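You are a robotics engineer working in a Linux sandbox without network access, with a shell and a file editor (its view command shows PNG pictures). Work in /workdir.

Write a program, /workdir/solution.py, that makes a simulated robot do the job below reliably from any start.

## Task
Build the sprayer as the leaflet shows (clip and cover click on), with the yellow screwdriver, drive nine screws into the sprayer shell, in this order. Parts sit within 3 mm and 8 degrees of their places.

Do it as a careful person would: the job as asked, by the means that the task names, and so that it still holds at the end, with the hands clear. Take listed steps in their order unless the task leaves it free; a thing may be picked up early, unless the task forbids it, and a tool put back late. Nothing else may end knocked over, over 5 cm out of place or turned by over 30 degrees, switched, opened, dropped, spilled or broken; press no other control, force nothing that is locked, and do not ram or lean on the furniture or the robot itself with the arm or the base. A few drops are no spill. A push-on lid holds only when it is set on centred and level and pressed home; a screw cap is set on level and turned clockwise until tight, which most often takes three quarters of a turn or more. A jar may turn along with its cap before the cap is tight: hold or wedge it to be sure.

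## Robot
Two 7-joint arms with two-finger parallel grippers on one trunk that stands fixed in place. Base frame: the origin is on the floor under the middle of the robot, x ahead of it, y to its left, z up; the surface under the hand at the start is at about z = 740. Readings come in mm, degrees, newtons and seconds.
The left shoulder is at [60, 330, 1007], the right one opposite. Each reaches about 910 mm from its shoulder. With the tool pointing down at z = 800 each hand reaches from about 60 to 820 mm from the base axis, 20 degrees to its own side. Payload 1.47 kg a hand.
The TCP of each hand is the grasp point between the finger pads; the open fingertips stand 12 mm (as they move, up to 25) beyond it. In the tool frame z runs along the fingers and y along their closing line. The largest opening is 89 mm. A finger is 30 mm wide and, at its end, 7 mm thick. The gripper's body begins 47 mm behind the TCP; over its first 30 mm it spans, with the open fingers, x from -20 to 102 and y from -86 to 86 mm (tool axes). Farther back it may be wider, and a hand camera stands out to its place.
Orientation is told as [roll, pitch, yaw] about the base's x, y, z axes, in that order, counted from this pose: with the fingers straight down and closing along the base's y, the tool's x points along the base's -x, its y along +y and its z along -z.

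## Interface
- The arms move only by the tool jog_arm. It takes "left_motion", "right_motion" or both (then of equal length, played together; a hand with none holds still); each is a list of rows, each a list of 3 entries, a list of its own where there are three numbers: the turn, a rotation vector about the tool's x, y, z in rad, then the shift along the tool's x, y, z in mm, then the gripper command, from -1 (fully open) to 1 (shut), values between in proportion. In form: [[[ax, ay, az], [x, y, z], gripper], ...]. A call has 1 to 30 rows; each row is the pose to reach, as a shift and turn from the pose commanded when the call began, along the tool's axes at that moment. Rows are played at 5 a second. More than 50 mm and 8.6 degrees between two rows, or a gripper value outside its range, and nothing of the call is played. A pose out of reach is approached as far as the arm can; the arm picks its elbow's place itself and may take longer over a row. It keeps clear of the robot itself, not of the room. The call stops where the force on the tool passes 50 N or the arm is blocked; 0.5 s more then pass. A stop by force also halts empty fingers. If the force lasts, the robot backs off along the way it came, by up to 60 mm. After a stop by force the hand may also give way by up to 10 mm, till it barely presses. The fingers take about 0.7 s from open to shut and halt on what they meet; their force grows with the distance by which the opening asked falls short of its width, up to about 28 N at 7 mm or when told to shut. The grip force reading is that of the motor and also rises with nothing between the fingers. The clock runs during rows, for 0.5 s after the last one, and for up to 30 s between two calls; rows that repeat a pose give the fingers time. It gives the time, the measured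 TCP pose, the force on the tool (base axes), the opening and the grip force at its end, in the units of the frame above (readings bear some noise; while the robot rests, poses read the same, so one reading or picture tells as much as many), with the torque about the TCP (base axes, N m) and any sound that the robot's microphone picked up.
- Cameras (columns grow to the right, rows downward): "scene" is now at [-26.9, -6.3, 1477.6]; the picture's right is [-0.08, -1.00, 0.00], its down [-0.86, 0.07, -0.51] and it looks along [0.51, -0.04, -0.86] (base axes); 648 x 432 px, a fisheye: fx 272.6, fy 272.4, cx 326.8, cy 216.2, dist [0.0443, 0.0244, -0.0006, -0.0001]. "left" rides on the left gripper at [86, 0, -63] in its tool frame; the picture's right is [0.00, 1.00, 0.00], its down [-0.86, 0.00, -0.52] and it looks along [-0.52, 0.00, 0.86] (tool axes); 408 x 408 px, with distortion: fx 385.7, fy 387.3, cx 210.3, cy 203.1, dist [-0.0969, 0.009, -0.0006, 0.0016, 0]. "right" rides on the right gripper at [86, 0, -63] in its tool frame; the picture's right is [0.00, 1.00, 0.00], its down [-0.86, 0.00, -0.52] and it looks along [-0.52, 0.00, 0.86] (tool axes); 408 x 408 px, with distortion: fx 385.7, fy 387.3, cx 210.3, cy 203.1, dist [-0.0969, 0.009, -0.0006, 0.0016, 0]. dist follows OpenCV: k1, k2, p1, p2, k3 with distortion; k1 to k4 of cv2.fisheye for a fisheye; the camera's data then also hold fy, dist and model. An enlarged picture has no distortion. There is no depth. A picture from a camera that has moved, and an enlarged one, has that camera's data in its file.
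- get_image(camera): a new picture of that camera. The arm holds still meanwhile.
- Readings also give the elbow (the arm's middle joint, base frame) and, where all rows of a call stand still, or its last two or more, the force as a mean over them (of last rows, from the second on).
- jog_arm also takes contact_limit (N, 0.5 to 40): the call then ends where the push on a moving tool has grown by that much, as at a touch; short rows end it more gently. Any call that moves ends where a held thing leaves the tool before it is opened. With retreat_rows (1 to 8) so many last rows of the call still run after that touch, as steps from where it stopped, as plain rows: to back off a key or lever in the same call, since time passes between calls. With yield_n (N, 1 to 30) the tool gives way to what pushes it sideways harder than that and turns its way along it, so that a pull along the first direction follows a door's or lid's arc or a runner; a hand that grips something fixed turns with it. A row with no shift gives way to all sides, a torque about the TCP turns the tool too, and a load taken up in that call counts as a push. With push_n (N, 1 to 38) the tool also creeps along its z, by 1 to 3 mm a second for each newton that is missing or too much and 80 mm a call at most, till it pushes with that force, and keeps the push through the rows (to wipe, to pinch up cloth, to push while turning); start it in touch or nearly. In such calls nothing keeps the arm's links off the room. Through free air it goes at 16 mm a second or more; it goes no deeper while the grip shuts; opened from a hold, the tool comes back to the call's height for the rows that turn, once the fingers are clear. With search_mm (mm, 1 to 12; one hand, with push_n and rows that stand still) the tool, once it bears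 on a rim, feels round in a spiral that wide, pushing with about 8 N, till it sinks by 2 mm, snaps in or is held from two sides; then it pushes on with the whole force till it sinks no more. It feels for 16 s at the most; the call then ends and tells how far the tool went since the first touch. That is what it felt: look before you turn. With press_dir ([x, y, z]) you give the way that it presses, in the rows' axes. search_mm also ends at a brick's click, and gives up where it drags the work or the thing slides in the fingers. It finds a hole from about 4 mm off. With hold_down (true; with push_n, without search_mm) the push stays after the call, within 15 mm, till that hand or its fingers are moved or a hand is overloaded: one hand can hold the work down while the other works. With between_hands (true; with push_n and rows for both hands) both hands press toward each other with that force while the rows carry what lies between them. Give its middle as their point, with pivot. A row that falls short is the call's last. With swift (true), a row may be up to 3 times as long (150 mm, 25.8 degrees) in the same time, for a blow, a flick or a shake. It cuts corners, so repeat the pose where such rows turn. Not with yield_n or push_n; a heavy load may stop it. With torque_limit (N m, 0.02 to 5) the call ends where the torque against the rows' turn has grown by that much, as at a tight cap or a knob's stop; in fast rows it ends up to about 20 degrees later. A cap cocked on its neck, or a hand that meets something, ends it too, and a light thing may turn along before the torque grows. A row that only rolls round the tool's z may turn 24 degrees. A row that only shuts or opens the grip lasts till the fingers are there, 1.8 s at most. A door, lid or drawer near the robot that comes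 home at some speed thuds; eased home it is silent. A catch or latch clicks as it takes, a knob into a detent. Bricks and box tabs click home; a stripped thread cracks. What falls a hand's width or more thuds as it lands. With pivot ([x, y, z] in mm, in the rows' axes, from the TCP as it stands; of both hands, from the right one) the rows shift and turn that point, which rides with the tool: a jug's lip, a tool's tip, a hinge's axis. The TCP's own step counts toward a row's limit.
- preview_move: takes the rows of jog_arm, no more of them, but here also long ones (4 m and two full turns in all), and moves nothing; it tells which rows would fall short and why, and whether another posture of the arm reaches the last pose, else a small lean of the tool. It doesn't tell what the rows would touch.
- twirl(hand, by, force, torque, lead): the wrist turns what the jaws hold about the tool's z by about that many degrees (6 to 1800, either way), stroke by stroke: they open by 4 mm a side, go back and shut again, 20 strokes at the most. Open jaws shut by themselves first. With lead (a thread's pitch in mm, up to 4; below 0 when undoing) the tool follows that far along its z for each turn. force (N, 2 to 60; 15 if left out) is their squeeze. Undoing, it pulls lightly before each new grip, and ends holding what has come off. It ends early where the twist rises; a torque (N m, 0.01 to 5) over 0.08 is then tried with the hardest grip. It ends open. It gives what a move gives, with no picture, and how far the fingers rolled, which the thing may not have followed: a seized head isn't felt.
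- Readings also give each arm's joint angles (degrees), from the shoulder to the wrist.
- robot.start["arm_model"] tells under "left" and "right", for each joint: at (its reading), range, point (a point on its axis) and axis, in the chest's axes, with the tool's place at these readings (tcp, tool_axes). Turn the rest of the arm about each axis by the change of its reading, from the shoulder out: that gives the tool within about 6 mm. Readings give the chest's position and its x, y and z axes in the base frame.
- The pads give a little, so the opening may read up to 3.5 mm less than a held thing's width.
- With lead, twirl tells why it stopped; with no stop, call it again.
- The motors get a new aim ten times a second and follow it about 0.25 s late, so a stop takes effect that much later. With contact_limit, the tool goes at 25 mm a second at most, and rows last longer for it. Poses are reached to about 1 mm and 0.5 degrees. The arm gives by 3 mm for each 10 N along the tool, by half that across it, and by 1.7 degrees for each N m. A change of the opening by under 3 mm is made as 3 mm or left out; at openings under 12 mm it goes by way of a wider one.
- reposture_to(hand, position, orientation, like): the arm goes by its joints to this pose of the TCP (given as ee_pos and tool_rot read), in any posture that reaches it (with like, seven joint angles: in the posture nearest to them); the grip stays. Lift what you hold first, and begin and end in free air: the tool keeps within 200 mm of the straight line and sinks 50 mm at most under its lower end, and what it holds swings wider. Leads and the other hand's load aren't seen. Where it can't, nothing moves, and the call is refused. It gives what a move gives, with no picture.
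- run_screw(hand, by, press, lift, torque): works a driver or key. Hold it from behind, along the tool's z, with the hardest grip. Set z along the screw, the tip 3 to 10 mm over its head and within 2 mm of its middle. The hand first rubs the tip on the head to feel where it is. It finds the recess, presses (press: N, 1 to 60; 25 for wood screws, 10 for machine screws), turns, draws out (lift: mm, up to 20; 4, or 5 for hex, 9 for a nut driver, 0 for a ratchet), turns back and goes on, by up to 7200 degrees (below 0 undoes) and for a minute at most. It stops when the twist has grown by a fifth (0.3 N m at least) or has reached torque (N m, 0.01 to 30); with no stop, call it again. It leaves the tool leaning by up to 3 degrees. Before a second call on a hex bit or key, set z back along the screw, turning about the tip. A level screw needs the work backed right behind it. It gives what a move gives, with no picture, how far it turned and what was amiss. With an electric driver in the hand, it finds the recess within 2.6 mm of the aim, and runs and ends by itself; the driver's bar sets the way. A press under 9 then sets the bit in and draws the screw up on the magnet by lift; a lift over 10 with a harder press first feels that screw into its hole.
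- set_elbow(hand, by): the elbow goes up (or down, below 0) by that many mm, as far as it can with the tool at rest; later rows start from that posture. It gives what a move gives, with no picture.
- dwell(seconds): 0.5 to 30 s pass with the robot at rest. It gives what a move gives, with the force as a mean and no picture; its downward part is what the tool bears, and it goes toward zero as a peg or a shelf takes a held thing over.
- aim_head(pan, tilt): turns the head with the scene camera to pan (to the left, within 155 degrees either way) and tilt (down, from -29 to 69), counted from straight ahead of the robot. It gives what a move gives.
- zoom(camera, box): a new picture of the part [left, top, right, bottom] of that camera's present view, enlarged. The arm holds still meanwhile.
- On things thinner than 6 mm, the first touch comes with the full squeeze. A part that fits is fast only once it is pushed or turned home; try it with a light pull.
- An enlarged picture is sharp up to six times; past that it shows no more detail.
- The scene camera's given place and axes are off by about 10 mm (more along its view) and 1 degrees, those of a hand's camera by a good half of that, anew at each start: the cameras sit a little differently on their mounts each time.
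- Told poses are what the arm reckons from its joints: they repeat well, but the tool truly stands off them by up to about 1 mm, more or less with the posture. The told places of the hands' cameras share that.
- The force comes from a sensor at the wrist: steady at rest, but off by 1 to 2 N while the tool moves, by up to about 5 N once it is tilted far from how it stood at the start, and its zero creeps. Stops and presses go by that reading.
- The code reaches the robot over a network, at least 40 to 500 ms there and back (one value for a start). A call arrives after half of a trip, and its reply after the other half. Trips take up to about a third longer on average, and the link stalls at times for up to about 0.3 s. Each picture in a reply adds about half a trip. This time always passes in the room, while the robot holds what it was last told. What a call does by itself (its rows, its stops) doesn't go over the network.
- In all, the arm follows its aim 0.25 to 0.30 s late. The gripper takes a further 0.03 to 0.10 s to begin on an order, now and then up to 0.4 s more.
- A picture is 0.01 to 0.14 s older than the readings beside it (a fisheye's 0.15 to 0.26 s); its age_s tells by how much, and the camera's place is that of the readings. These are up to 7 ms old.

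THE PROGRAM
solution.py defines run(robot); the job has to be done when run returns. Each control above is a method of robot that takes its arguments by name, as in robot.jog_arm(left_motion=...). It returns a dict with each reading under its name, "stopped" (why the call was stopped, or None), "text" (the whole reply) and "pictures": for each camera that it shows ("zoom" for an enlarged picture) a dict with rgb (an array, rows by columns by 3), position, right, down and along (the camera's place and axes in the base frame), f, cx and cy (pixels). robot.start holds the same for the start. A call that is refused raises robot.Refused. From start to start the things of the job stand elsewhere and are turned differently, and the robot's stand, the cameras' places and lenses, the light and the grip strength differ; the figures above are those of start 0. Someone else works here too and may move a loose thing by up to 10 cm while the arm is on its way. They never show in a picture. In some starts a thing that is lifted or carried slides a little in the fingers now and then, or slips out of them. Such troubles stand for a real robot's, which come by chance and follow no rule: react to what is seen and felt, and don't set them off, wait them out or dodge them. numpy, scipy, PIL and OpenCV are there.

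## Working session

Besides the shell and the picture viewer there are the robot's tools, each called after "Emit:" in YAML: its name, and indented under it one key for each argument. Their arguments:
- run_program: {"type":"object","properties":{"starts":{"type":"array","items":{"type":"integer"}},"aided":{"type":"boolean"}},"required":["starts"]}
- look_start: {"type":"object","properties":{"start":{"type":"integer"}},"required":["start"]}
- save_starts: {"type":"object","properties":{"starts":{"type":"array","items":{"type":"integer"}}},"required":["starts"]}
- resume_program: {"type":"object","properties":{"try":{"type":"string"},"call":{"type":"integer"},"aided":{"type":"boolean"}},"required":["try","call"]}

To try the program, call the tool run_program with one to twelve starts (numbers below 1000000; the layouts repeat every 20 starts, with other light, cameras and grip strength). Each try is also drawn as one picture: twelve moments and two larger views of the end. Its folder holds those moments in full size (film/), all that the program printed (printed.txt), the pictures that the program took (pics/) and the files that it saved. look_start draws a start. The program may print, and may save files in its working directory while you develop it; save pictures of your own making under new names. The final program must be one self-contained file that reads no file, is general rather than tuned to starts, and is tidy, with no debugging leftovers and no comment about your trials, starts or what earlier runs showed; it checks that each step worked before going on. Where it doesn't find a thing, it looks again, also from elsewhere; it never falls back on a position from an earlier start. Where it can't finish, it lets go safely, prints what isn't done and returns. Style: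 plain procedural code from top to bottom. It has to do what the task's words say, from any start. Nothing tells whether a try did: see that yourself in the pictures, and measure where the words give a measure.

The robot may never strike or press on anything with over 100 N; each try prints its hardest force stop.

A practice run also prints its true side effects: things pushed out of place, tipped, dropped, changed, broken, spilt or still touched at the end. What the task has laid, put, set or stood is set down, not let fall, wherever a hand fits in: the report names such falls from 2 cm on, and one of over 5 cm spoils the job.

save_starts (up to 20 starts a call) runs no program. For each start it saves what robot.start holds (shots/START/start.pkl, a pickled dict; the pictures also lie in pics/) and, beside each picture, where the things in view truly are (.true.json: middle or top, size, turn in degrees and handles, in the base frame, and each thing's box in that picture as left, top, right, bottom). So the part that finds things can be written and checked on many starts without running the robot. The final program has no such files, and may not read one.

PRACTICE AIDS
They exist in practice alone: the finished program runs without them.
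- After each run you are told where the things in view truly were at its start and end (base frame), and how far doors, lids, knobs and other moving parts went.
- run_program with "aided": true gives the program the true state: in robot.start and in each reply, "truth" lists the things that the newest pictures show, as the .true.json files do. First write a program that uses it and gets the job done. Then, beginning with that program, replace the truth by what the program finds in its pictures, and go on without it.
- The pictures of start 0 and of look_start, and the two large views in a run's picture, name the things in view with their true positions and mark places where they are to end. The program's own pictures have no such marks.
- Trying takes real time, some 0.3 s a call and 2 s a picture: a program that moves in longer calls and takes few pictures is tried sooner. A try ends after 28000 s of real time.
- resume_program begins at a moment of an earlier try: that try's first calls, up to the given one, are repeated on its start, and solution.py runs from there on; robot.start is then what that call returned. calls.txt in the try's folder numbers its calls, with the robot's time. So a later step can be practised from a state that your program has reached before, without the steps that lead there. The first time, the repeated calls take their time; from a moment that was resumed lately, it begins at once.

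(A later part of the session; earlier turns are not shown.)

```bash
cd /workdir && cat src/40_fit.py src/45_search.py
```

```text
# ---------------------------------------------------------------- fitting a model to pictures

# Hue, its spread, and the least saturation.
HUES = {"red": (0, 11, 0.4), "orange": (24, 8, 0.45), "brass": (41, 9, 0.4), "yellow": (46, 9, 0.45), "green": (137, 18, 0.2),
        "teal": (175, 7, 0.48), "table": (190, 16, 0.18), "blue": (227, 14, 0.26), "purple": (260, 16, 0.35)}


def ramp(values, zero, one):
    return np.clip((values - zero) / (one - zero), 0, 1)


def likeness(rgb, colour):
    """How much each pixel looks like a colour, from 0 to 1."""
    hue, saturation, value = cv2.split(cv2.cvtColor(rgb / np.float32(255), cv2.COLOR_RGB2HSV))
    if colour == "light":
        return ramp(value, 0.27, 0.4) * ramp(saturation, 0.3, 0.18)
    if colour == "black":
        return np.maximum(ramp(value, 0.2, 0.13) * ramp(saturation, 0.7, 0.5), ramp(value, 0.42, 0.3) * ramp(saturation, 0.25, 0.15))
    middle, width, least = HUES[colour]
    vivid = ramp(saturation, 0.75 * least, 1.15 * least)
    return ramp(np.abs((hue - middle + 180) % 360 - 180), 1.5 * width, 0.8 * width) * vivid * ramp(value, 0.04, 0.1)


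def tip_reach(opening):
    """How far the fingertips stand beyond the TCP."""
    return np.interp(opening, [0, 10, 22, 36, 53, 71, 89], [24.4, 25.1, 25.5, 24.6, 22.6, 18.4, 12.5])


FINGER = [block("black", (-15.6, 15.6), (-0.3, 7.5), (-40, 0.6)), block("black", (-15, 15), (0, 16), (-70, -10.5))]
PALM = [block("light", (-22, 34), (-54, 54), (-185, -44))]


def gripper_at(pose, opening):
    """A gripper as bodies for casting rays."""
    return [(PALM, pose)] + [(FINGER, pose @ turn(Z, half) @ shift(0, opening / 2, tip_reach(opening))) for half in (0, 180)]


def fingers_in(view):
    """The grippers as they stood for a view, if they were near enough to matter."""
    return [body for pose, opening in view["hands"].values() if view["camera"] != "scene" for body in gripper_at(pose, opening)]


def outline(pieces, pose, view, others):
    """Points on a model's edges that a view shows, the way across each edge, and the colours on its two sides."""
    eye = view["pose"][:3, 3]
    point, along, first, second = (np.vstack([piece["rim"] for piece in pieces]) @ pose[:3, :3].T).transpose(1, 0, 2)
    ray = point + pose[:3, 3] - eye
    front = np.array([(ray * first).sum(1) < 0, (ray * second).sum(1) < 0])
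    across = np.cross(ray / np.linalg.norm(ray, axis=1, keepdims=True), along)
    length = np.linalg.norm(across, axis=1)
    keep = ((front[0] != front[1]) | front[0] & ((first * second).sum(1) < 0.45)) & (length > 0.3)
    pixel = project(view, eye + ray)
    keep &= ((pixel > 4) & (pixel < np.array(view["rgb"].shape[1::-1]) - 5)).all(1)
    ray, across, out = ray[keep], across[keep] / length[keep, None], (first + second)[keep]
    rays = np.vstack([ray + 0.03 * out, ray - 0.35 * across, ray + 0.35 * across])
    depth, colour, normal = (np.array(np.split(a, 3)) for a in cast([(pieces, pose)] + others, eye, rays))
    step = (colour[1] != colour[2]) | ((normal[1] * normal[2]).sum(1) < 0.5)
    keep = ((depth[0] - 1) * np.linalg.norm(ray, axis=1) > -0.3) & step
    return eye + ray[keep], across[keep], colour[1:, keep]


def edge_offsets(view, points, across, colours, reach):
    """How far across, in mm, the picture's best edge lies from each point, and how well it suits."""
    scale = scale_at(view, points.mean(0))
    pace = max(1 / scale, reach / 12)
    count = int(np.ceil(reach / pace)) + 3
    offsets = np.arange(-count, count + 1) * pace
    pixels = project(view, points[:, None] + offsets[:, None] * across[:, None]).astype(np.float32)
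    smooth = cv2.GaussianBlur(view["rgb"].astype(np.float32), (0, 0), max(0.8, 0.6 * pace * scale))
    profile = cv2.remap(smooth, pixels[..., 0], pixels[..., 1], cv2.INTER_LINEAR, borderMode=cv2.BORDER_REPLICATE)
    slope = np.linalg.norm(profile[:, 3:-1] - profile[:, 1:-3], axis=2)
    change = np.zeros_like(slope)
    for colour in set(colours.ravel()) - {"", "other"}:
        like = likeness(profile, colour)
        change += (like[:, :-4] - like[:, 4:]) * ((colours[0] == colour) * 1 - (colours[1] == colour))[:, None]
    suit = slope / (slope + 18) * np.clip(0.45 + 0.8 * change, 0.1, 1)
    peak = (slope[:, 1:-1] >= slope[:, :-2]) & (slope[:, 1:-1] >= slope[:, 2:])
    best = (suit[:, 1:-1] * peak * np.exp(-(offsets[3:-3] / reach) ** 2)).argmax(1) + 1
    rows = np.arange(len(best))
    before, top, after = (slope[rows, best + k] for k in (-1, 0, 1))
    fine = np.clip(0.5 * (after - before) / np.maximum(2 * top - before - after, 1e-3), -0.5, 0.5)
    return offsets[best + 2] + fine * pace, suit[rows, best] * peak[rows, best - 1]


WIDE = np.array([4, 3, 2, 1.4, 1, 0.7, 0.7])


def refine(pieces, pose, views, freedom, others=(), reaches=WIDE[1:], axes=np.eye(4)):
    """Draws a model's edges onto those of the views. The freedom gives degrees and mm along the given axes.

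    Returns the pose and the share of the edges that the pictures bear out.
    """
    spread = np.concatenate([np.radians(freedom[:3]), freedom[3:]])
    frame = axes[:3, :3]
    start, values, share = pose, np.zeros(6), 0.0
    for reach in reaches:
        rows, found = [], []
        for view in views:
            points, across, colours = outline(pieces, pose, view, list(others) + fingers_in(view))
            if len(points) > 3:
                rows.append(np.hstack([np.cross(points - pose[:3, 3], across) @ frame, across @ frame]) * spread)
                found.append(edge_offsets(view, points, across, colours, reach))
        if not rows:
            return pose, 0.0
        rows, (offset, suit) = np.vstack(rows), np.hstack(found)
        step = np.zeros(6)
        for _ in range(4):
            weight = 4 * suit / (1 + ((offset - rows @ step) / (0.3 * reach)) ** 2)
            step = np.linalg.solve(rows.T * weight @ rows + np.eye(6), rows.T * weight @ offset - values)
        values += step
        pose = shift(start[:3, 3] + frame @ (values * spread)[3:]) @ turn(frame @ (values * spread)[:3]) @ shift(-start[:3, 3]) @ start
        share = np.mean((np.abs(offset - rows @ step) < 0.6 * reach) * ramp(suit, 0.08, 0.2))
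    return pose, share


def find_wells(view, point):
    """Pixels of the dark spots in a view that are of a well's size at the distance of the point."""
    scale = scale_at(view, point)
    image = cv2.GaussianBlur(grey(view), (0, 0), 0.7)
    ground = cv2.morphologyEx(image, cv2.MORPH_CLOSE, cv2.getStructuringElement(cv2.MORPH_ELLIPSE, (2 * int(5 * scale) + 1,) * 2))
    _, _, boxes, middles = cv2.connectedComponentsWithStats(((image < 0.68 * ground) & (ground > 60)).astype(np.uint8))
    area = boxes[:, 4] / scale ** 2
    return middles[(area > 12) & (area < 60) & (boxes[:, 2:4].max(1) < 11 * scale) & (boxes[:, 4] > 0.45 * boxes[:, 2] * boxes[:, 3])]


def fit_wells(pose, views, freedom):
    """Fits the cover, from a few mm off, to its wells in the views. Returns the pose and how many sightings agree."""
    spread = np.concatenate([np.radians(freedom[:3]), freedom[3:]])
    outward = np.column_stack([np.zeros(9), (WELLS[:, 1] > 30) * (WELLS[:, 1] - 60) / 28, np.ones(9)])
    spots = []
    for view in views:
        towards = apply(inverse(pose), view["pose"][:3, 3]) - WELLS
        facing = (outward * towards).sum(1) > 0.4 * np.linalg.norm(outward, axis=1) * np.linalg.norm(towards, axis=1)
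        facing &= in_sight(view, apply(pose, WELLS))
        spots += [(view, well, find_wells(view, well_point)) for well, well_point in zip(WELLS[facing], apply(pose, WELLS[facing]))]
    spots = [spot for spot in spots if len(spot[2])]

    def misses(values):
        out = []
        for view, well, pixels in spots:
            point = apply(pose @ nudge(values * spread), well)
            offsets = (pixels - project(view, point)) / scale_at(view, point)
            out.append(offsets[np.linalg.norm(offsets, axis=1).argmin()])
        return np.array(out).reshape(-1, 2)

    values = np.zeros(6)
    for scale in (freedom[3], 1.5, 0.5):
        values = least_squares(lambda v: np.append(misses(v), 0.2 * v), values, loss="cauchy", f_scale=scale).x
    return pose @ nudge(values * spread), (np.linalg.norm(misses(values), axis=1) < 0.9).sum()


def cut_out(view, point, field, density):
    """A part of a view about a point, some field mm wide, at so many pixels per mm."""
    factor, size = density / scale_at(view, point), int(field * density)
    offset = size / 2 - project(view, point) * factor
    smooth = cv2.GaussianBlur(view["rgb"], (0, 0), max(0.3, 0.4 / factor))
    rgb = cv2.warpAffine(smooth, np.column_stack([np.eye(2) * factor, offset]), (size, size), borderValue=(255, 0, 255))
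    return dict(view, rgb=rgb, f=view["f"] * factor, middle=view["middle"] * factor + offset)


def paint(bodies, view, low, high):
    """The colours that the bodies would show in a box of a view."""
    columns, rows = np.meshgrid(np.arange(low[0], high[0]), np.arange(low[1], high[1]))
    flat = (np.column_stack([columns.ravel(), rows.ravel()]) - view["middle"]) / view["f"]
    rays = np.column_stack([flat, np.ones(len(flat))]) @ view["pose"][:3, :3].T
    return cast(bodies, view["pose"][:3, 3], rays)[1].reshape(columns.shape)


def colour_maps(pieces, view):
    """For each colour of a model, how much the pixels have it, and how rare it is in the view."""
    maps = {colour: likeness(view["rgb"], colour) for colour in {piece["colour"] for piece in pieces}}
    return {colour: (like, 1 - 0.7 * like.mean()) for colour, like in maps.items()}


def colour_match(pieces, pose, view, maps, slide, others=()):
    """How well a model's colours match a view, at best 1, when it is slid by up to so many pixels; and that slide."""
    pixels = project(view, apply(pose, corners_of(pieces)))
    size = np.array(view["rgb"].shape[1::-1])
    low = np.clip(pixels.min(0).astype(int) - 3, slide, size - slide)
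    high = np.clip(pixels.max(0).astype(int) + 5, slide, size - slide)
    if (high - low).min() < 3:
        return -1.0, np.zeros(2)
    painted = paint([(pieces, pose), *others], view, low, high)
    score, most = 0.0, 1e-6
    for colour, (like, rare) in maps.items():
        inside = (painted == colour).astype(np.float32)
        around = cv2.dilate(inside, np.ones((5, 5))) * (painted == "")
        window = like[low[1] - slide:high[1] + slide, low[0] - slide:high[0] + slide]
        mask = inside - around * rare ** 2
        score = score + cv2.matchTemplate(window, mask.astype(np.float32), cv2.TM_CCORR) - inside.sum() * (1 - rare)
        score = score - (inside.sum() - cv2.matchTemplate(window, inside, cv2.TM_CCORR)) * 0.5
        most += inside.sum() * rare
    row, column = np.unravel_index(score.argmax(), score.shape)
    return score.max() / most, np.array([column, row]) - slide


def span(name):
    return np.ptp(corners_of(SHAPES[name]), axis=0).max()


def resting(name, lie, point, level):
    """The pose of a thing that lies in the given way on a level."""
    return shift(np.array([point[0], point[1], level - (corners_of(SHAPES[name]) @ lie[2, :3]).min()]) - lie[:3, 3]) @ lie


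def search(name, view, point, reach, poses, others=()):
    """Slides each pose over a view by up to reach mm from the point. Returns (match, pose) pairs."""
    density = np.clip(36 / span(name), 0.35, 1.3)
    small = cut_out(view, point, 2 * reach + 1.6 * span(name) + 12, density)
    maps, found = colour_maps(SHAPES[name], small), []
    for pose in poses:
        pose = shift(on_level(small, project(small, point), pose[2, 3]) - pose[:3, 3]) @ pose
        match, slide = colour_match(SHAPES[name], pose, small, maps, int(reach * density), others)
        found.append((match, shift(on_level(small, project(small, pose[:3, 3]) + slide, pose[2, 3]) - pose[:3, 3]) @ pose))
    return found


def ranked(pairs):
    return sorted(pairs, key=lambda pair: -pair[0])


def search_in_depth(name, views, point, reach, poses):
    """As search, but in two views: each pose is put where the two lines of sight to it come nearest."""
    eyes, found = np.array([view["pose"][:3, 3] for view in views]), []
    for pairs in zip(*(search(name, view, point, reach, poses) for view in views)):
        rays = np.array([pose[:3, 3] for _, pose in pairs]) - eyes
        ends = eyes + rays * np.linalg.lstsq(rays.T * [1, -1], eyes[1] - eyes[0], rcond=None)[0][:, None]
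        match = np.mean([match for match, _ in pairs]) - 0.02 * np.linalg.norm(ends[0] - ends[1])
        found.append((match, shift(ends.mean(0) - pairs[0][1][:3, 3]) @ pairs[0][1]))
    return ranked(found)


def distinct(name, pairs, count):
    """The first few of some (match, pose) pairs that are turned well apart."""
    chosen = []
    for match, pose in pairs:
        if len(chosen) < count and all(gap(unrolled(name, pose), kept)[1] > 25 for _, kept in chosen):
            chosen.append((match, unrolled(name, pose)))
    return chosen


def judge(name, pose, views, others=()):
    """How well the colours of a thing at a pose match the views."""
    matches = []
    for view in views:
        small = cut_out(view, pose[:3, 3], 1.8 * span(name) + 20, min(np.clip(70 / span(name), 0.6, 2.5), scale_at(view, pose[:3, 3])))
        matches.append(colour_match(SHAPES[name], pose, small, colour_maps(SHAPES[name], small), 0, list(others) + fingers_in(view))[0])
    return np.mean(matches)


def accounted_for(view, colour):
    """The pixels of a view where a known thing or a finger has the colour."""
    mask = np.zeros(view["rgb"].shape[:2], np.uint8)
    for pieces, pose in [(SHAPES[name], pose) for name, pose in state["things"].items()] + fingers_in(view):
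        for corners in [apply(pose, piece["corners"]) for piece in pieces if piece["colour"] == colour]:
            if in_sight(view, corners).any():
                fill(mask, np.clip(project(view, corners), -3000, 3000)[:, ::-1], 1)
    return cv2.dilate(mask, np.ones((7, 7)))


def colour_spots(name, views):
    """The places on the bench where the colours of a thing gather unaccounted for, strongest first, each with a view of it."""
    spots = []
    colours = {piece["colour"] for piece in SHAPES[name]}
    colours = colours - {"brass"} if name in ("motor", "head", "black", "holder") else colours - {"light", "black"}
    for view in views:
        size = np.array(view["rgb"].shape[1::-1])
        width = span(name) * scale_at(view, on_level(view, size / 2, TABLE)) / 4
        strength = np.inf
        for colour in {"green"} if name == "green" else colours:
            like = likeness(view["rgb"], colour) * (1 if colour == "light" else 1 - accounted_for(view, colour))
            like = cv2.resize(like, None, fx=0.25, fy=0.25, interpolation=cv2.INTER_AREA)
            if colour != "light":
                like -= cv2.morphologyEx(like, cv2.MORPH_OPEN, np.ones((int(1.1 * width),) * 2), borderType=cv2.BORDER_REPLICATE)
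            strength = np.minimum(strength, cv2.GaussianBlur(like, (0, 0), width / 4) * (4 if colour == "light" else 1))
        for row, column in zip(*np.nonzero((strength == cv2.dilate(strength, np.ones((7, 7)))) & (strength > 0.03))):
            pixel = 4 * np.array([column, row]) + 1.5
            inset = ramp(min(*pixel, *(size - pixel)), 0, 4 * width)
            spots.append((strength[row, column] * inset, on_level(view, pixel, TABLE + 12), view))
    chosen = []
    for _, point, view in ranked(spots):
        if all(np.linalg.norm(point - kept) > 0.5 * span(name) for kept, _ in chosen):
            chosen.append((point, view))
    return chosen
```

```bash
cd /workdir && cat src/50_bench.py src/60_plan.py
```

```text
# ---------------------------------------------------------------- what stands on the bench

MAP_CORNER, MAP_CELL = np.array([150.0, -800.0]), 2.0


def fill(grid, cells, value):
    cv2.fillConvexPoly(grid, cv2.convexHull(np.round(cells[:, ::-1] * 8).astype(np.int32)), float(value), cv2.LINE_8, 3)


def map_cells():
    return np.stack(np.meshgrid(*map(np.arange, state["tall"].shape), indexing="ij"), -1) * MAP_CELL + MAP_CORNER


def map_bench(views):
    """Marks the bare bench, and takes whatever else is large and not yet known for something tall.

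    Paper counts as the sloping leaflet, and the back of the bench, where signs stand, is out of bounds.
    """
    shape, cells, nest = state["tall"].shape, map_cells(), state["things"]["nest"]
    points = np.dstack([cells, np.full(shape, TABLE)])
    bare, paper = np.zeros((2, *shape), np.uint8)
    for view in views:
        pixels, smooth = project(view, points).astype(np.float32), cv2.GaussianBlur(view["rgb"], (0, 0), 1.5)
        for mask, colour in ((bare, "table"), (paper, "light")):
            mask |= cv2.remap(likeness(smooth, colour), pixels[..., 0], pixels[..., 1], cv2.INTER_LINEAR) > 0.5
    bare = cv2.morphologyEx(bare, cv2.MORPH_OPEN, np.ones((3, 3)))
    known = np.zeros(shape, np.uint8)
    for name, pose in state["things"].items():
        for piece in SHAPES[name]:
            shadow = on_level(views[0], project(views[0], apply(pose, piece["corners"])), TABLE)
            fill(known, (shadow[:, :2] - MAP_CORNER) / MAP_CELL, 1)
    known = cv2.dilate(known, np.ones((7, 7)))
    unknown = cv2.morphologyEx(1 - (bare | known), cv2.MORPH_OPEN, np.ones((25, 25)))
    unknown[np.cumsum(cv2.erode(bare, np.ones((9, 9))) * (cells[..., 0] > nest[0, 3] - 100), 0) == 0] = 0
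    foot = np.where(cv2.blur(paper * unknown * 1.0, (41, 41)) > 0.6 * cv2.blur(unknown * 1.0, (41, 41)), 8, 70)
    tall = unknown * np.minimum(foot + 2.8 * MAP_CELL * cv2.distanceTransform(unknown, cv2.DIST_L2, 5), 280)
    state["tall"] = (TABLE + np.where(cells[..., 0] > nest[0, 3] + 350, 350, tall)).astype(np.float32)
    sides = [state["things"][name][1, 3] for name in {"nest", "board"} & set(state["things"])]
    band = (cells[..., 1] > min(sides) - 400) & (cells[..., 1] < max(sides) + 150)
    patches = cv2.connectedComponents(bare * band, connectivity=4)[1]
    beside = patches[(cv2.dilate(known, np.ones((5, 5))) > 0) & (patches > 0)]
    state["bare"] = patches == np.bincount(beside).argmax()


def heights(centre, reach, cell, without=()):
    """A map about a point of how high things stand: the grid, its corner and its cell."""
    count, corner = int(2 * reach / cell), centre[:2] - reach
    grid = np.full((count, count), TABLE, np.float32)
    tops = [apply(pose, piece["corners"]) for name, pose in state["things"].items() if name not in without
            for piece in SHAPES[name]]
    for corners in sorted(tops, key=lambda corners: corners[:, 2].max()):
        fill(grid, (corners[:, :2] - corner) / cell, corners[:, 2].max())
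    into = np.column_stack([np.eye(2) * MAP_CELL / cell, ((MAP_CORNER - corner) / cell)[::-1]])
    return np.maximum(grid, cv2.warpAffine(state["tall"], into, (count, count), borderValue=TABLE)), corner, cell


def widened(chart, by):
    size = 2 * int(round(by / chart[2])) + 1
    return cv2.dilate(chart[0], cv2.getStructuringElement(cv2.MORPH_ELLIPSE, (size, size))), *chart[1:]


def height_at(chart, points):
    grid, corner, cell = chart
    index = np.clip((points[..., :2] - corner) / cell + 0.5, 0, len(grid) - 1).astype(int)
    return grid[index[..., 0], index[..., 1]]


def clearance(chart, poses, points):
    """For each pose, how far above the map the lowest of the points that ride with it stays."""
    out = []
    for first in range(0, len(poses), 500):
        some = poses[first:first + 500].astype(np.float32)
        placed = points.astype(np.float32) @ some[:, :3, :3].transpose(0, 2, 1) + some[:, None, :3, 3]
        out.append((placed[..., 2] - height_at(chart, placed)).min(1))
    return np.concatenate(out + [[]])


def skin(xs, ys, zs, step):
    """Points on the faces of a box."""
    grid = np.stack(np.meshgrid(*(np.linspace(a, b, int(np.ceil(abs(b - a) / step)) + 1) for a, b in (xs, ys, zs))), -1)
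    inner = np.zeros(grid.shape[:3], bool)
    inner[1:-1, 1:-1, 1:-1] = True
    return grid[~inner]


def finger_points(width, opening):
    """Points about the room that the fingers sweep between two openings, counted from the middle of their tips."""
    rim = [(x, 0) for x in np.linspace(0, 11.5, 6)] + [(13.3, -0.5), (14.5, -1.7)] + [(15, -z) for z in np.arange(3.5, 36, 2.6)]
    step = [(x, -11) for x in (0, 2.7, 5.4, 8)] + [(8, -z) for z in np.arange(14, 36, 3)]
    outer = opening / 2 + 7
    half = [(x, y, z) for x, z in rim for y in np.linspace(width / 2 + 1, outer, 6)]
    half += [(x, outer + y, z) for x, z in step for y in (2.2, 4.4, 6.5)]
    return np.vstack([np.array(half) * [a, b, 1] for a in (-1, 1) for b in (-1, 1)])


def body_points(opening):
    """Points on the gripper behind its fingers, on its camera and on the wrist, in the tool's frame."""
    knuckle, link = opening / 2 + 18, min(opening / 2 + 50, 86)
    return np.vstack([skin(*box, 11) for box in (
        ((-15, 15), (-knuckle, knuckle), (-16, -36)), ((-8, 8), (-link, link), (-36, -50)), ((-22, 34), (-54, 54), (-44, -82)),
        ((-58, 39), (-54, 54), (-82, -185)), ((76, 113), (-14, 14), (-65, -100)), ((-58, 58), (-58, 58), (-185, -300)))])


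def headroom(poses, points, without=()):
    """For each pose, how far the points that ride with it stay above everything, with room to spare."""
    poses = np.array(poses).reshape(-1, 4, 4)
    low, high = poses[:, :2, 3].min(0), poses[:, :2, 3].max(0)
    return clearance(widened(heights((low + high) / 2, (high - low).max() / 2 + 330, 3, without), 7), poses, points)


def room_for(hand, poses):
    """The headroom of a hand as it is now, with its fingers and its load."""
    opening = float(reading(hand, "gripper_width"))
    points = [body_points(opening), finger_points(opening, opening)[::9] + [0, 0, 25]]
    if state[hand]["load"]:
        corners = corners_of(SHAPES[state[hand]["load"]["name"]])
        points.append(apply(inverse(state[hand]["load"]["hold"]), skin(*zip(corners.min(0), corners.max(0)), 10)))
    return headroom(poses, np.vstack(points))


def neighbours(name, pose):
    """The pieces of other things that may hide a thing at a pose, as bodies for casting rays."""
    bodies = []
    for thing, place in state["things"].items():
        middle, reach = apply(inverse(place), pose[:3, 3]), span(name) / 2 + 20
        pieces = [piece for piece in SHAPES[thing] if thing != name and (
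            np.abs(np.clip(middle, piece["corners"].min(0), piece["corners"].max(0)) - middle)[:2] < reach).all()]
        bodies += [(pieces, place)] if pieces else []
    return bodies


def support_level(point):
    """The height of what a thing at this point would lie on."""
    levels = [TABLE]
    for name in {"board", "nest"} & set(state["things"]):
        pose, corners = state["things"][name], SHAPES[name][0]["corners"]
        local = apply(inverse(pose), point)[:2]
        if (local > corners.min(0)[:2]).all() and (local < corners.max(0)[:2]).all():
            levels.append(apply(pose, corners)[:, 2].max())
    return max(levels)


def unrolled(name, pose):
    """The same pose of a round thing, turned about its own axis so that its z is up as far as can be."""
    if name not in ROLL_AXES or abs(pose[2, :3] @ ROLL_AXES[name]) > 0.9:
        return pose
    axis = ROLL_AXES[name]
    up = pose[2, :3] - axis * (pose[2, :3] @ axis)
    return pose @ turn(axis, np.degrees(np.arctan2(np.cross(Z, up) @ axis, up[2])))


def merit_of(name, pose, views, freedom, reaches):
    """Fits a thing to the views from a pose. Returns the merit, 2 at the very best, and the fitted pose."""
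    others = neighbours(name, pose)
    pose, share = refine(SHAPES[name], pose, views, np.array(freedom, float), others, reaches)
    sunk = support_level(pose[:3, 3]) - apply(pose, corners_of(SHAPES[name]))[:, 2].min()
    return share + judge(name, pose, views, others) - 0.1 * max(0, sunk - 1.5), unrolled(name, pose)


def best_fit(name, views, point, reach, lies, level=None):
    """The merit and the pose of a thing that lies near a point in one of the given ways."""
    level = support_level(point) if level is None else level
    tries = []
    for lie in lies:
        poses = [resting(name, turn(Z, yaw) @ lie, point, level) for yaw in range(0, 360, 18)]
        found = ranked(search(name, views[0], point, reach, poses, neighbours(name, poses[0]) if name not in HANDLES else ()))
        tries += [found[0]] + [pair for pair in found if gap(pair[1], found[0][1])[1] > 50][:1]
    if views[0]["camera"] == "scene":
        fits = [merit_of(name, pose, views, (3, 3, 15, 6, 6, 1.5), 1.3 * WIDE) for _, pose in ranked(tries)[:3]]
    else:
        fits = [merit_of(name, pose, views, (8, 8, 15, 6, 6, 4), WIDE) for _, pose in ranked(tries)[:8]]
    return ranked(fits)[0]


def tumbled_fit(name, views, point, reach):
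    """The merit and the pose of a thing that may lie anyhow near a point."""
    turns = [turn(vector) for vector in Rotation.random(700, 0).as_rotvec()]
    found = distinct(name, search_in_depth(name, views, point, reach, [shift(point) @ pose for pose in turns]), 14)
    fits = []
    for _, pose in found:
        close = [pose] + [pose @ turn(0.13 * rotation_vector(step)) for step in turns[:40]]
        pose = search_in_depth(name, views, pose[:3, 3], 0.2 * span(name), close)[0][1]
        fits.append(merit_of(name, pose, views, (15, 15, 15, 6, 6, 6), WIDE))
    return ranked(fits + [merit_of(name, pose, views, (8, 8, 8, 4, 4, 4), WIDE[1:]) for _, pose in ranked(fits)[:3]])[0]


def cover_places(views, tolerance):
    """Where the pattern of the cover's wells shows in pictures from one place."""
    height = TABLE + 13.5 + WELLS[:, 2].mean()
    points = [on_level(view, pixel, height) for view in views
              for pixel in find_wells(view, on_level(view, np.array(view["rgb"].shape[1::-1]) / 2, height))]
    score, pose, _ = match_pattern(np.reshape(points, (-1, 3)), WELLS, tolerance)
    say("found cover", score)
    return [raised(pose, TABLE + 13.5)] if score > 4.2 else []


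def places_of(name, views, near=None, level=None):
    """Yields poses at which a thing seems to lie in the pictures from the head, the likely ones first."""
    if name == "cover":
        yield from cover_places(views, 5)
        return
    chart = heights(np.array([600, 0]), 800, 3, [thing for thing in state["things"] if thing not in FIXTURES or thing == name])
    spots = [(point, view) for point, view in colour_spots(name, views) if height_at(chart, point) < TABLE + 25][:30]
    if near is not None:
        spots.sort(key=lambda spot: np.linalg.norm(spot[0] - near) > 130)
    doubtful = []
    for point, view in spots[:16]:
        merit, pose = best_fit(name, [view], point, 0.4 * span(name), LIES[name][:1] if level else LIES[name], level)
        if height_at(widened(chart, 5), pose[:3, 3]) < TABLE + 22:
            say("found", name, merit, pose[:3, 3])
            if merit > (1.25 if name == "holder" else 1.45):
                yield pose
            elif merit > 0.8:
                doubtful.append((merit, pose))
    yield from [pose for _, pose in ranked(doubtful)[:3]]


def place_board(board, views):
    """Fits the parts board, with the parts that are still on it, to the pictures from the head."""
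    kit = SHAPES["board"][:1] + [solid(piece["colour"], piece["corners"] + CRADLES[name])
                                 for name in state["cradled"] for piece in SHAPES[name]]
    board = shift(board[0, 3], board[1, 3], TABLE + 6) @ turn(Z, heading(board[:3, 0]))
    board, _ = refine(kit, board, views, [0.01, 0.01, 5, 9, 9, 0.01], reaches=(10, 7, 4, 3, 2, 1.4))
    state["things"].update({name: board @ shift(CRADLES[name]) for name in state["cradled"]}, board=board)


def note_place(name, views, level=None):
    near = state["things"].pop(name)[:3, 3] if name in state["things"] else None
    pose = next(places_of(name, views, near, level), None)
    if pose is not None:
        state["things"][name] = pose


def take_stock():
    """Finds everything that the job still needs, and maps the rest of the bench."""
    views = survey()
    for name in ("cover", "driver", "holder"):
        if name not in state["done"]:
            note_place(name, views)
    if "cell" in state["cradled"]:
        note_place("cell", views, TABLE + 8)
        if "cell" in state["things"]:
            place_board(state["things"]["cell"] @ inverse(shift(CRADLES["cell"])), views)
    map_bench(views)
    for name in ("clip", "switch", "head"):
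        if name not in state["done"]:
            note_place(name, views)


# ---------------------------------------------------------------- choosing a grasp

def contact_map(pieces, axis, width):
    """Points of a thing's middle plane where both pads would touch it, and where something stands out between them."""
    size = np.abs(corners_of(pieces)).max() + 2
    line = np.arange(-size, size, 0.7)
    first, second = np.eye(3)[axis == 0]
    points = (line[:, None, None] * first + line[None, :, None] * second).reshape(-1, 3)
    half = np.array([1e4 * (1 - cast([(pieces, np.eye(4))], side * 1e4 * axis, points - side * 1e4 * axis)[0]) for side in (-1, 1)])
    return points[(np.abs(half - width / 2) < 0.01 * width + 0.02).all(0)], points[(half > width / 2 + 1.2).any(0)], 0.7 ** 2


def grasps_of(name):
    """For each closing axis the frames of the fingertips, in the thing's axes, that hold it, and the cost of each."""
    if name in state["grasps"]:
        return state["grasps"][name]
    families, (pieces, middle) = [], HANDLES.get(name, (SHAPES[name], np.zeros(3)))
    sideways, depths = (a.ravel() for a in np.meshgrid(np.arange(-12, 13, 3.0), np.arange(-14, 24, 1.0)))
    for axis, width in GRIPS[name]:
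        by_edges = name in SLABS and width > 5
        touch, bulge, area = contact_map(SLABS[name] if by_edges else pieces, axis, width)
        frames, costs, ways = [], [], []
        for angle in range(0, 360, 5):
            along = apply(turn(axis, angle), np.roll(axis, 1))
            frame = np.eye(4)
            frame[:3, :3] = np.array([np.cross(axis, along), axis, along]).T
            (x, z), (bulge_x, bulge_z) = ((p @ frame[:3, 0] - sideways[:, None], p @ along - depths[:, None]) for p in (touch, bulge))
            covered = (np.abs(x) < 14.5) & (z < -1.5) & (z > -38) & (np.abs(x) + z < 11.5)
            held = covered.sum(1) * area
            worth = held / (held + 0.4 * min(len(touch) * area, 150))
            lever = np.abs((covered * x).sum(1) / np.maximum(covered.sum(1), 1) + sideways)
            good = (worth > 0.2) & ~((np.abs(bulge_x) < 15.5) & (bulge_z < 0.7)).any(1)
            for half in (0, 180):
                some = np.tile(frame @ turn(Z, half), (good.sum(), 1, 1))
                some[:, :3, 3] = middle + sideways[good, None] * frame[:3, 0] + depths[good, None] * along
                frames.append(some)
                costs.append((4 * (1 - worth) + lever / 15 + np.abs(sideways) / 25 + 2 * by_edges)[good])
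                ways.append(np.full(good.sum(), 2 * angle + half // 180))
        families.append({"width": width, "frames": np.vstack(frames), "costs": np.hstack(costs), "ways": np.hstack(ways)})
    state["grasps"][name] = families
    return families


def opened(width, play):
    return max(width + 2 * play, 13)


def finger_costs(name, pose, family, seating):
    """The cost of each grasp of a thing at a pose for want of room, and by how much it must be let go too high."""
    tips = pose @ family["frames"]
    lean = np.degrees(np.arccos(np.clip(-tips[:, 2, 2], -1, 1)))
    usable = (lean < 66) & (np.abs(tips[:, 2, 1]) < 0.7)
    chart = heights(pose[:3, 3], 75, 0.5, [name])
    points = finger_points(family["width"], opened(family["width"], 2.5 if seating else 3.5))
    tight, roomy = np.full((2, len(tips)), -99.0)
    tight[usable] = clearance(widened(chart, 1), tips[usable], points) - 0.6
    allowance = 3 if seating and name in ROLL_AXES else 0
    usable &= tight >= -allowance
    roomy[usable] = clearance(widened(chart, 2), tips[usable], points) - 1.6
    drop = np.clip(-tight, 0, allowance)
    return np.where(usable, (lean / 60) ** 2 + lean / 150 + 2 * np.abs(tips[:, 2, 1]) + 0.3 * drop + 0.5 * ramp(roomy, 0, -2), np.inf), drop


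def shortlist(family, costs):
    """The cheapest grasp for each way of pointing the hand."""
    order = np.argsort(costs)[:np.isfinite(costs).sum()]
    return order[np.unique(family["ways"][order], return_index=True)[1]]


def reach_costs(hand, poses):
    """The cost of poses for an arm, which must also get a little way above them."""
    if not len(poses):
        return np.zeros(0)
    ease = postures(hand, np.vstack([poses, raised(poses, 70)]))[1].reshape(2, -1).min(0)
    return np.where(ease > 0, (1 - ease) ** 2, np.inf)


def holds_for(name, stations, memory):
    """The grasps that leave the fingers room at each (pose, seating) station of a thing, with their costs."""
    options = []
    for index, family in enumerate(grasps_of(name)):
        costs = family["costs"]
        for pose, seating in stations:
            key = (pose.tobytes(), seating, index)
            if key not in memory:
                memory[key] = finger_costs(name, pose, family, seating)
            costs, drop = costs + memory[key][0], memory[key][1]
        for k in shortlist(family, costs):
            hold = family["frames"][k] @ shift(0, 0, -tip_reach(family["width"]))
            options.append({"cost": costs[k], "hold": hold, "width": family["width"], "drop": drop[k], "goal": pose})
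    return options


def room_costs(name, poses):
    """The cost of poses at which the gripper's body comes close to something other than the thing that it takes."""
    room = headroom(poses, body_points(max(width for _, width in GRIPS[name]) + 10), [name])
    return np.where(room > -1.5, ramp(room, 3, 0), np.inf)


def cheapest(name, options, start, goal=None):
    """The best of the options that an arm can reach at both ends, with that arm; None where there is none."""
    best = None
    if options:
        holds = np.array([option["hold"] for option in options])
        goals = np.array([option["goal"] if goal is None else goal for option in options])
        basis = [option["cost"] for option in options] + room_costs(name, start @ holds) + room_costs(name, goals @ holds)
        for hand in HANDS:
            costs = basis.copy()
            for poses in (start @ holds, goals @ holds):
                near = np.isfinite(costs)
                costs[near] += reach_costs(hand, poses[near])
            k = costs.argmin()
            if costs[k] < (np.inf if best is None else best["cost"]):
                best = dict(options[k], cost=costs[k], hand=hand, goal=goals[k])
    return best


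def free_spots(name, count):
    """Places on the bare bench with much room about them that both arms reach well."""
    cells = map_cells()
    clear = (state["bare"] > 0) & (height_at(heights(np.array([600, 0]), 800, MAP_CELL, [name]), cells) == TABLE)
    room = cv2.distanceTransform(clear.astype(np.uint8), cv2.DIST_L2, 5) * MAP_CELL
    far = np.max([np.linalg.norm(cells - state["arm_model"][hand]["point"][0][:2], axis=-1) for hand in HANDS], axis=0)
    merit = np.where(room > span(name) / 2 + 12, np.minimum(room, 50) - 0.25 * np.maximum(far - 600, 0) - 0.01 * far, -np.inf)
    spots = []
    while len(spots) < count and np.isfinite(merit.max()):
        spots.append(cells[np.unravel_index(merit.argmax(), merit.shape)])
        merit[np.linalg.norm(cells - spots[-1], axis=-1) < 120] = -np.inf
    return spots


def seats_of(name):
    seat = state["things"]["shell"] @ shift(SEATS[name])
    return [seat, seat @ turn(Z, 180)] if name in REVERSIBLE and name not in state["cradled"] else [seat]


def into_seat(name, start, memory):
    return [option for seat in seats_of(name) for option in holds_for(name, [(start, False), (seat, True)], memory)]


def stops_for(name):
    """Yields groups of poses, alike but for their yaw, in which a thing can be left to be grasped anew."""
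    if name in SLABS and "board" in state["things"]:
        for lie in (UPRIGHT, ON_REAR, ON_FRONT) if name == "green" else (UPRIGHT, ON_LEFT, ON_RIGHT):
            spot = apply(state["things"]["board"], CRADLES[name])
            yield [resting(name, state["things"]["board"] @ turn(Z, yaw) @ lie, spot, TABLE + 8) for yaw in (0, 180)]
    for spot in free_spots(name, 4):
        for lie in LIES[name][name in SLABS:]:
            yield [resting(name, turn(Z, yaw) @ lie, spot, TABLE) for yaw in range(0, 360, 30)]


def relay(name, start, memory):
    """The best carry to a stop from which a thing gets into its seat, or at least lies better."""
    best = None
    for count, stops in enumerate(stops_for(name)):
        if count >= len(LIES[name]) and best is not None and best["cost"] < 14:
            break
        there, onward = holds_for(name, [(start, False), (stops[0], True)], memory), into_seat(name, stops[0], memory)
        for stop in stops:
            first = cheapest(name, there, start, stop) if max(gap(start, stop)) > 25 else None
            if first is not None:
                second = cheapest(name, onward, stop)
                cost = first["cost"] + (second["cost"] if second else 20 - 3 * stop[2, 2] + 9 * (stop[2, :3] @ start[2, :3] > 0.9))
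                if best is None or cost < best["cost"]:
                    best = dict(first, cost=cost)
    return best


def plan(name):
    """The next carry of a part: into its seat, or where that can't be done well, to a stop on the bench."""
    start, memory = state["things"][name], {}
    direct = cheapest(name, into_seat(name, start, memory), start)
    if direct is None or direct["cost"] > 6 and name not in state["cradled"]:
        detour = relay(name, start, memory)
        if detour is not None and (direct is None or detour["cost"] < direct["cost"] + 2):
            return dict(detour, final=False)
    if direct is None:
        raise Trouble(f"there is no way to grasp the {name}")
    return dict(direct, final=True)


def over_well(well, yaw, above):
    """The pose of the driver upright with its nose so far above the mouth of a well."""
    return shift(apply(state["things"]["cover"], WELLS[well]) + [0, 0, NOSE + above]) @ turn(Z, yaw) @ turn(Y, 90)


def driver_hold(along, lean, depth):
    """A hold on the driver's side, leaning towards the nose, with the hand's camera towards the rear end."""
    return shift(along, 0, 0) @ turn(Y, 180 - lean) @ shift(0, 0, depth - tip_reach(34))


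def upright_cost(hand, hold):
    """The cost for an arm of getting the driver upright into all wells, and the best yaw for that."""
    yaws = range(0, 360, 10)
    poses = np.array([over_well(well, yaw, above) @ hold for yaw in yaws for well, above in ((0, -8), (3, -8), (7, -8), (8, -8), (4, 30))])
    ease = postures(hand, poses)[1]
    costs = np.where((ease > 0.1) & (headroom(poses, body_points(34), ["driver"]) > 5), 3 * (1 - ease) ** 2, np.inf)
    costs = costs.reshape(len(yaws), -1).max(1)
    return costs.min(), yaws[costs.argmin()]


def driver_grasps(start, home):
    """The side grasps that have room on the driver as it lies, with their costs. It is round, so the hand may roll about it."""
    grid = np.array(np.meshgrid(np.arange(-56, 21, 6.0), np.arange(-10, 26, 5.0), [6, 9, 13], [0, -10, 10, -20, 20])).reshape(4, -1).T
    holds, rolls = np.array([driver_hold(*row[:3]) for row in grid]), np.array([turn(X, roll) for roll in grid[:, 3]])
    costs = np.abs(grid - [-20, 20, 13, 0]) @ [0.03, 0.01, 0.08, 0.03]
    for pose in (start, home):
        chart = widened(heights(pose[:3, 3], 130, 0.5, ["driver"]), 1.5)
        free = clearance(chart, pose @ rolls @ holds @ shift(0, 0, tip_reach(34)), finger_points(34, 41)) > 1
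        costs += np.where(free, room_costs("driver", pose @ rolls @ holds), np.inf)
    return [{"cost": costs[k], "hold": holds[k], "lean": grid[k, 1], "start": start @ rolls[k], "goal": home @ rolls[k],
             "width": 34, "drop": 0, "final": False} for k in np.nonzero(np.isfinite(costs))[0]]


def plan_driver(start, home, upright):
    """A grasp with which an arm gets the driver home, and before that upright into every well if that is asked; or None."""
    options, best = driver_grasps(start, home), None
    for hand in HANDS if options else ():
        by_lean = {lean: upright_cost(hand, driver_hold(-20, lean, 10))[0] if upright else 0 for lean in {each["lean"] for each in options}}
        costs = [each["cost"] + by_lean[each["lean"]] for each in options] + sum(
            reach_costs(hand, np.array([each[end] @ each["hold"] for each in options])) for end in ("start", "goal")) / 2
        for k in np.argsort(costs)[:min(np.isfinite(costs).sum(), 5)]:
            cost, yaw = upright_cost(hand, options[k]["hold"]) if upright else (0, 0)
            cost += costs[k] - by_lean[options[k]["lean"]]
            if cost < (np.inf if best is None else best["cost"]):
                best = dict(options[k], cost=cost, hand=hand, yaw=yaw)
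    return best
```

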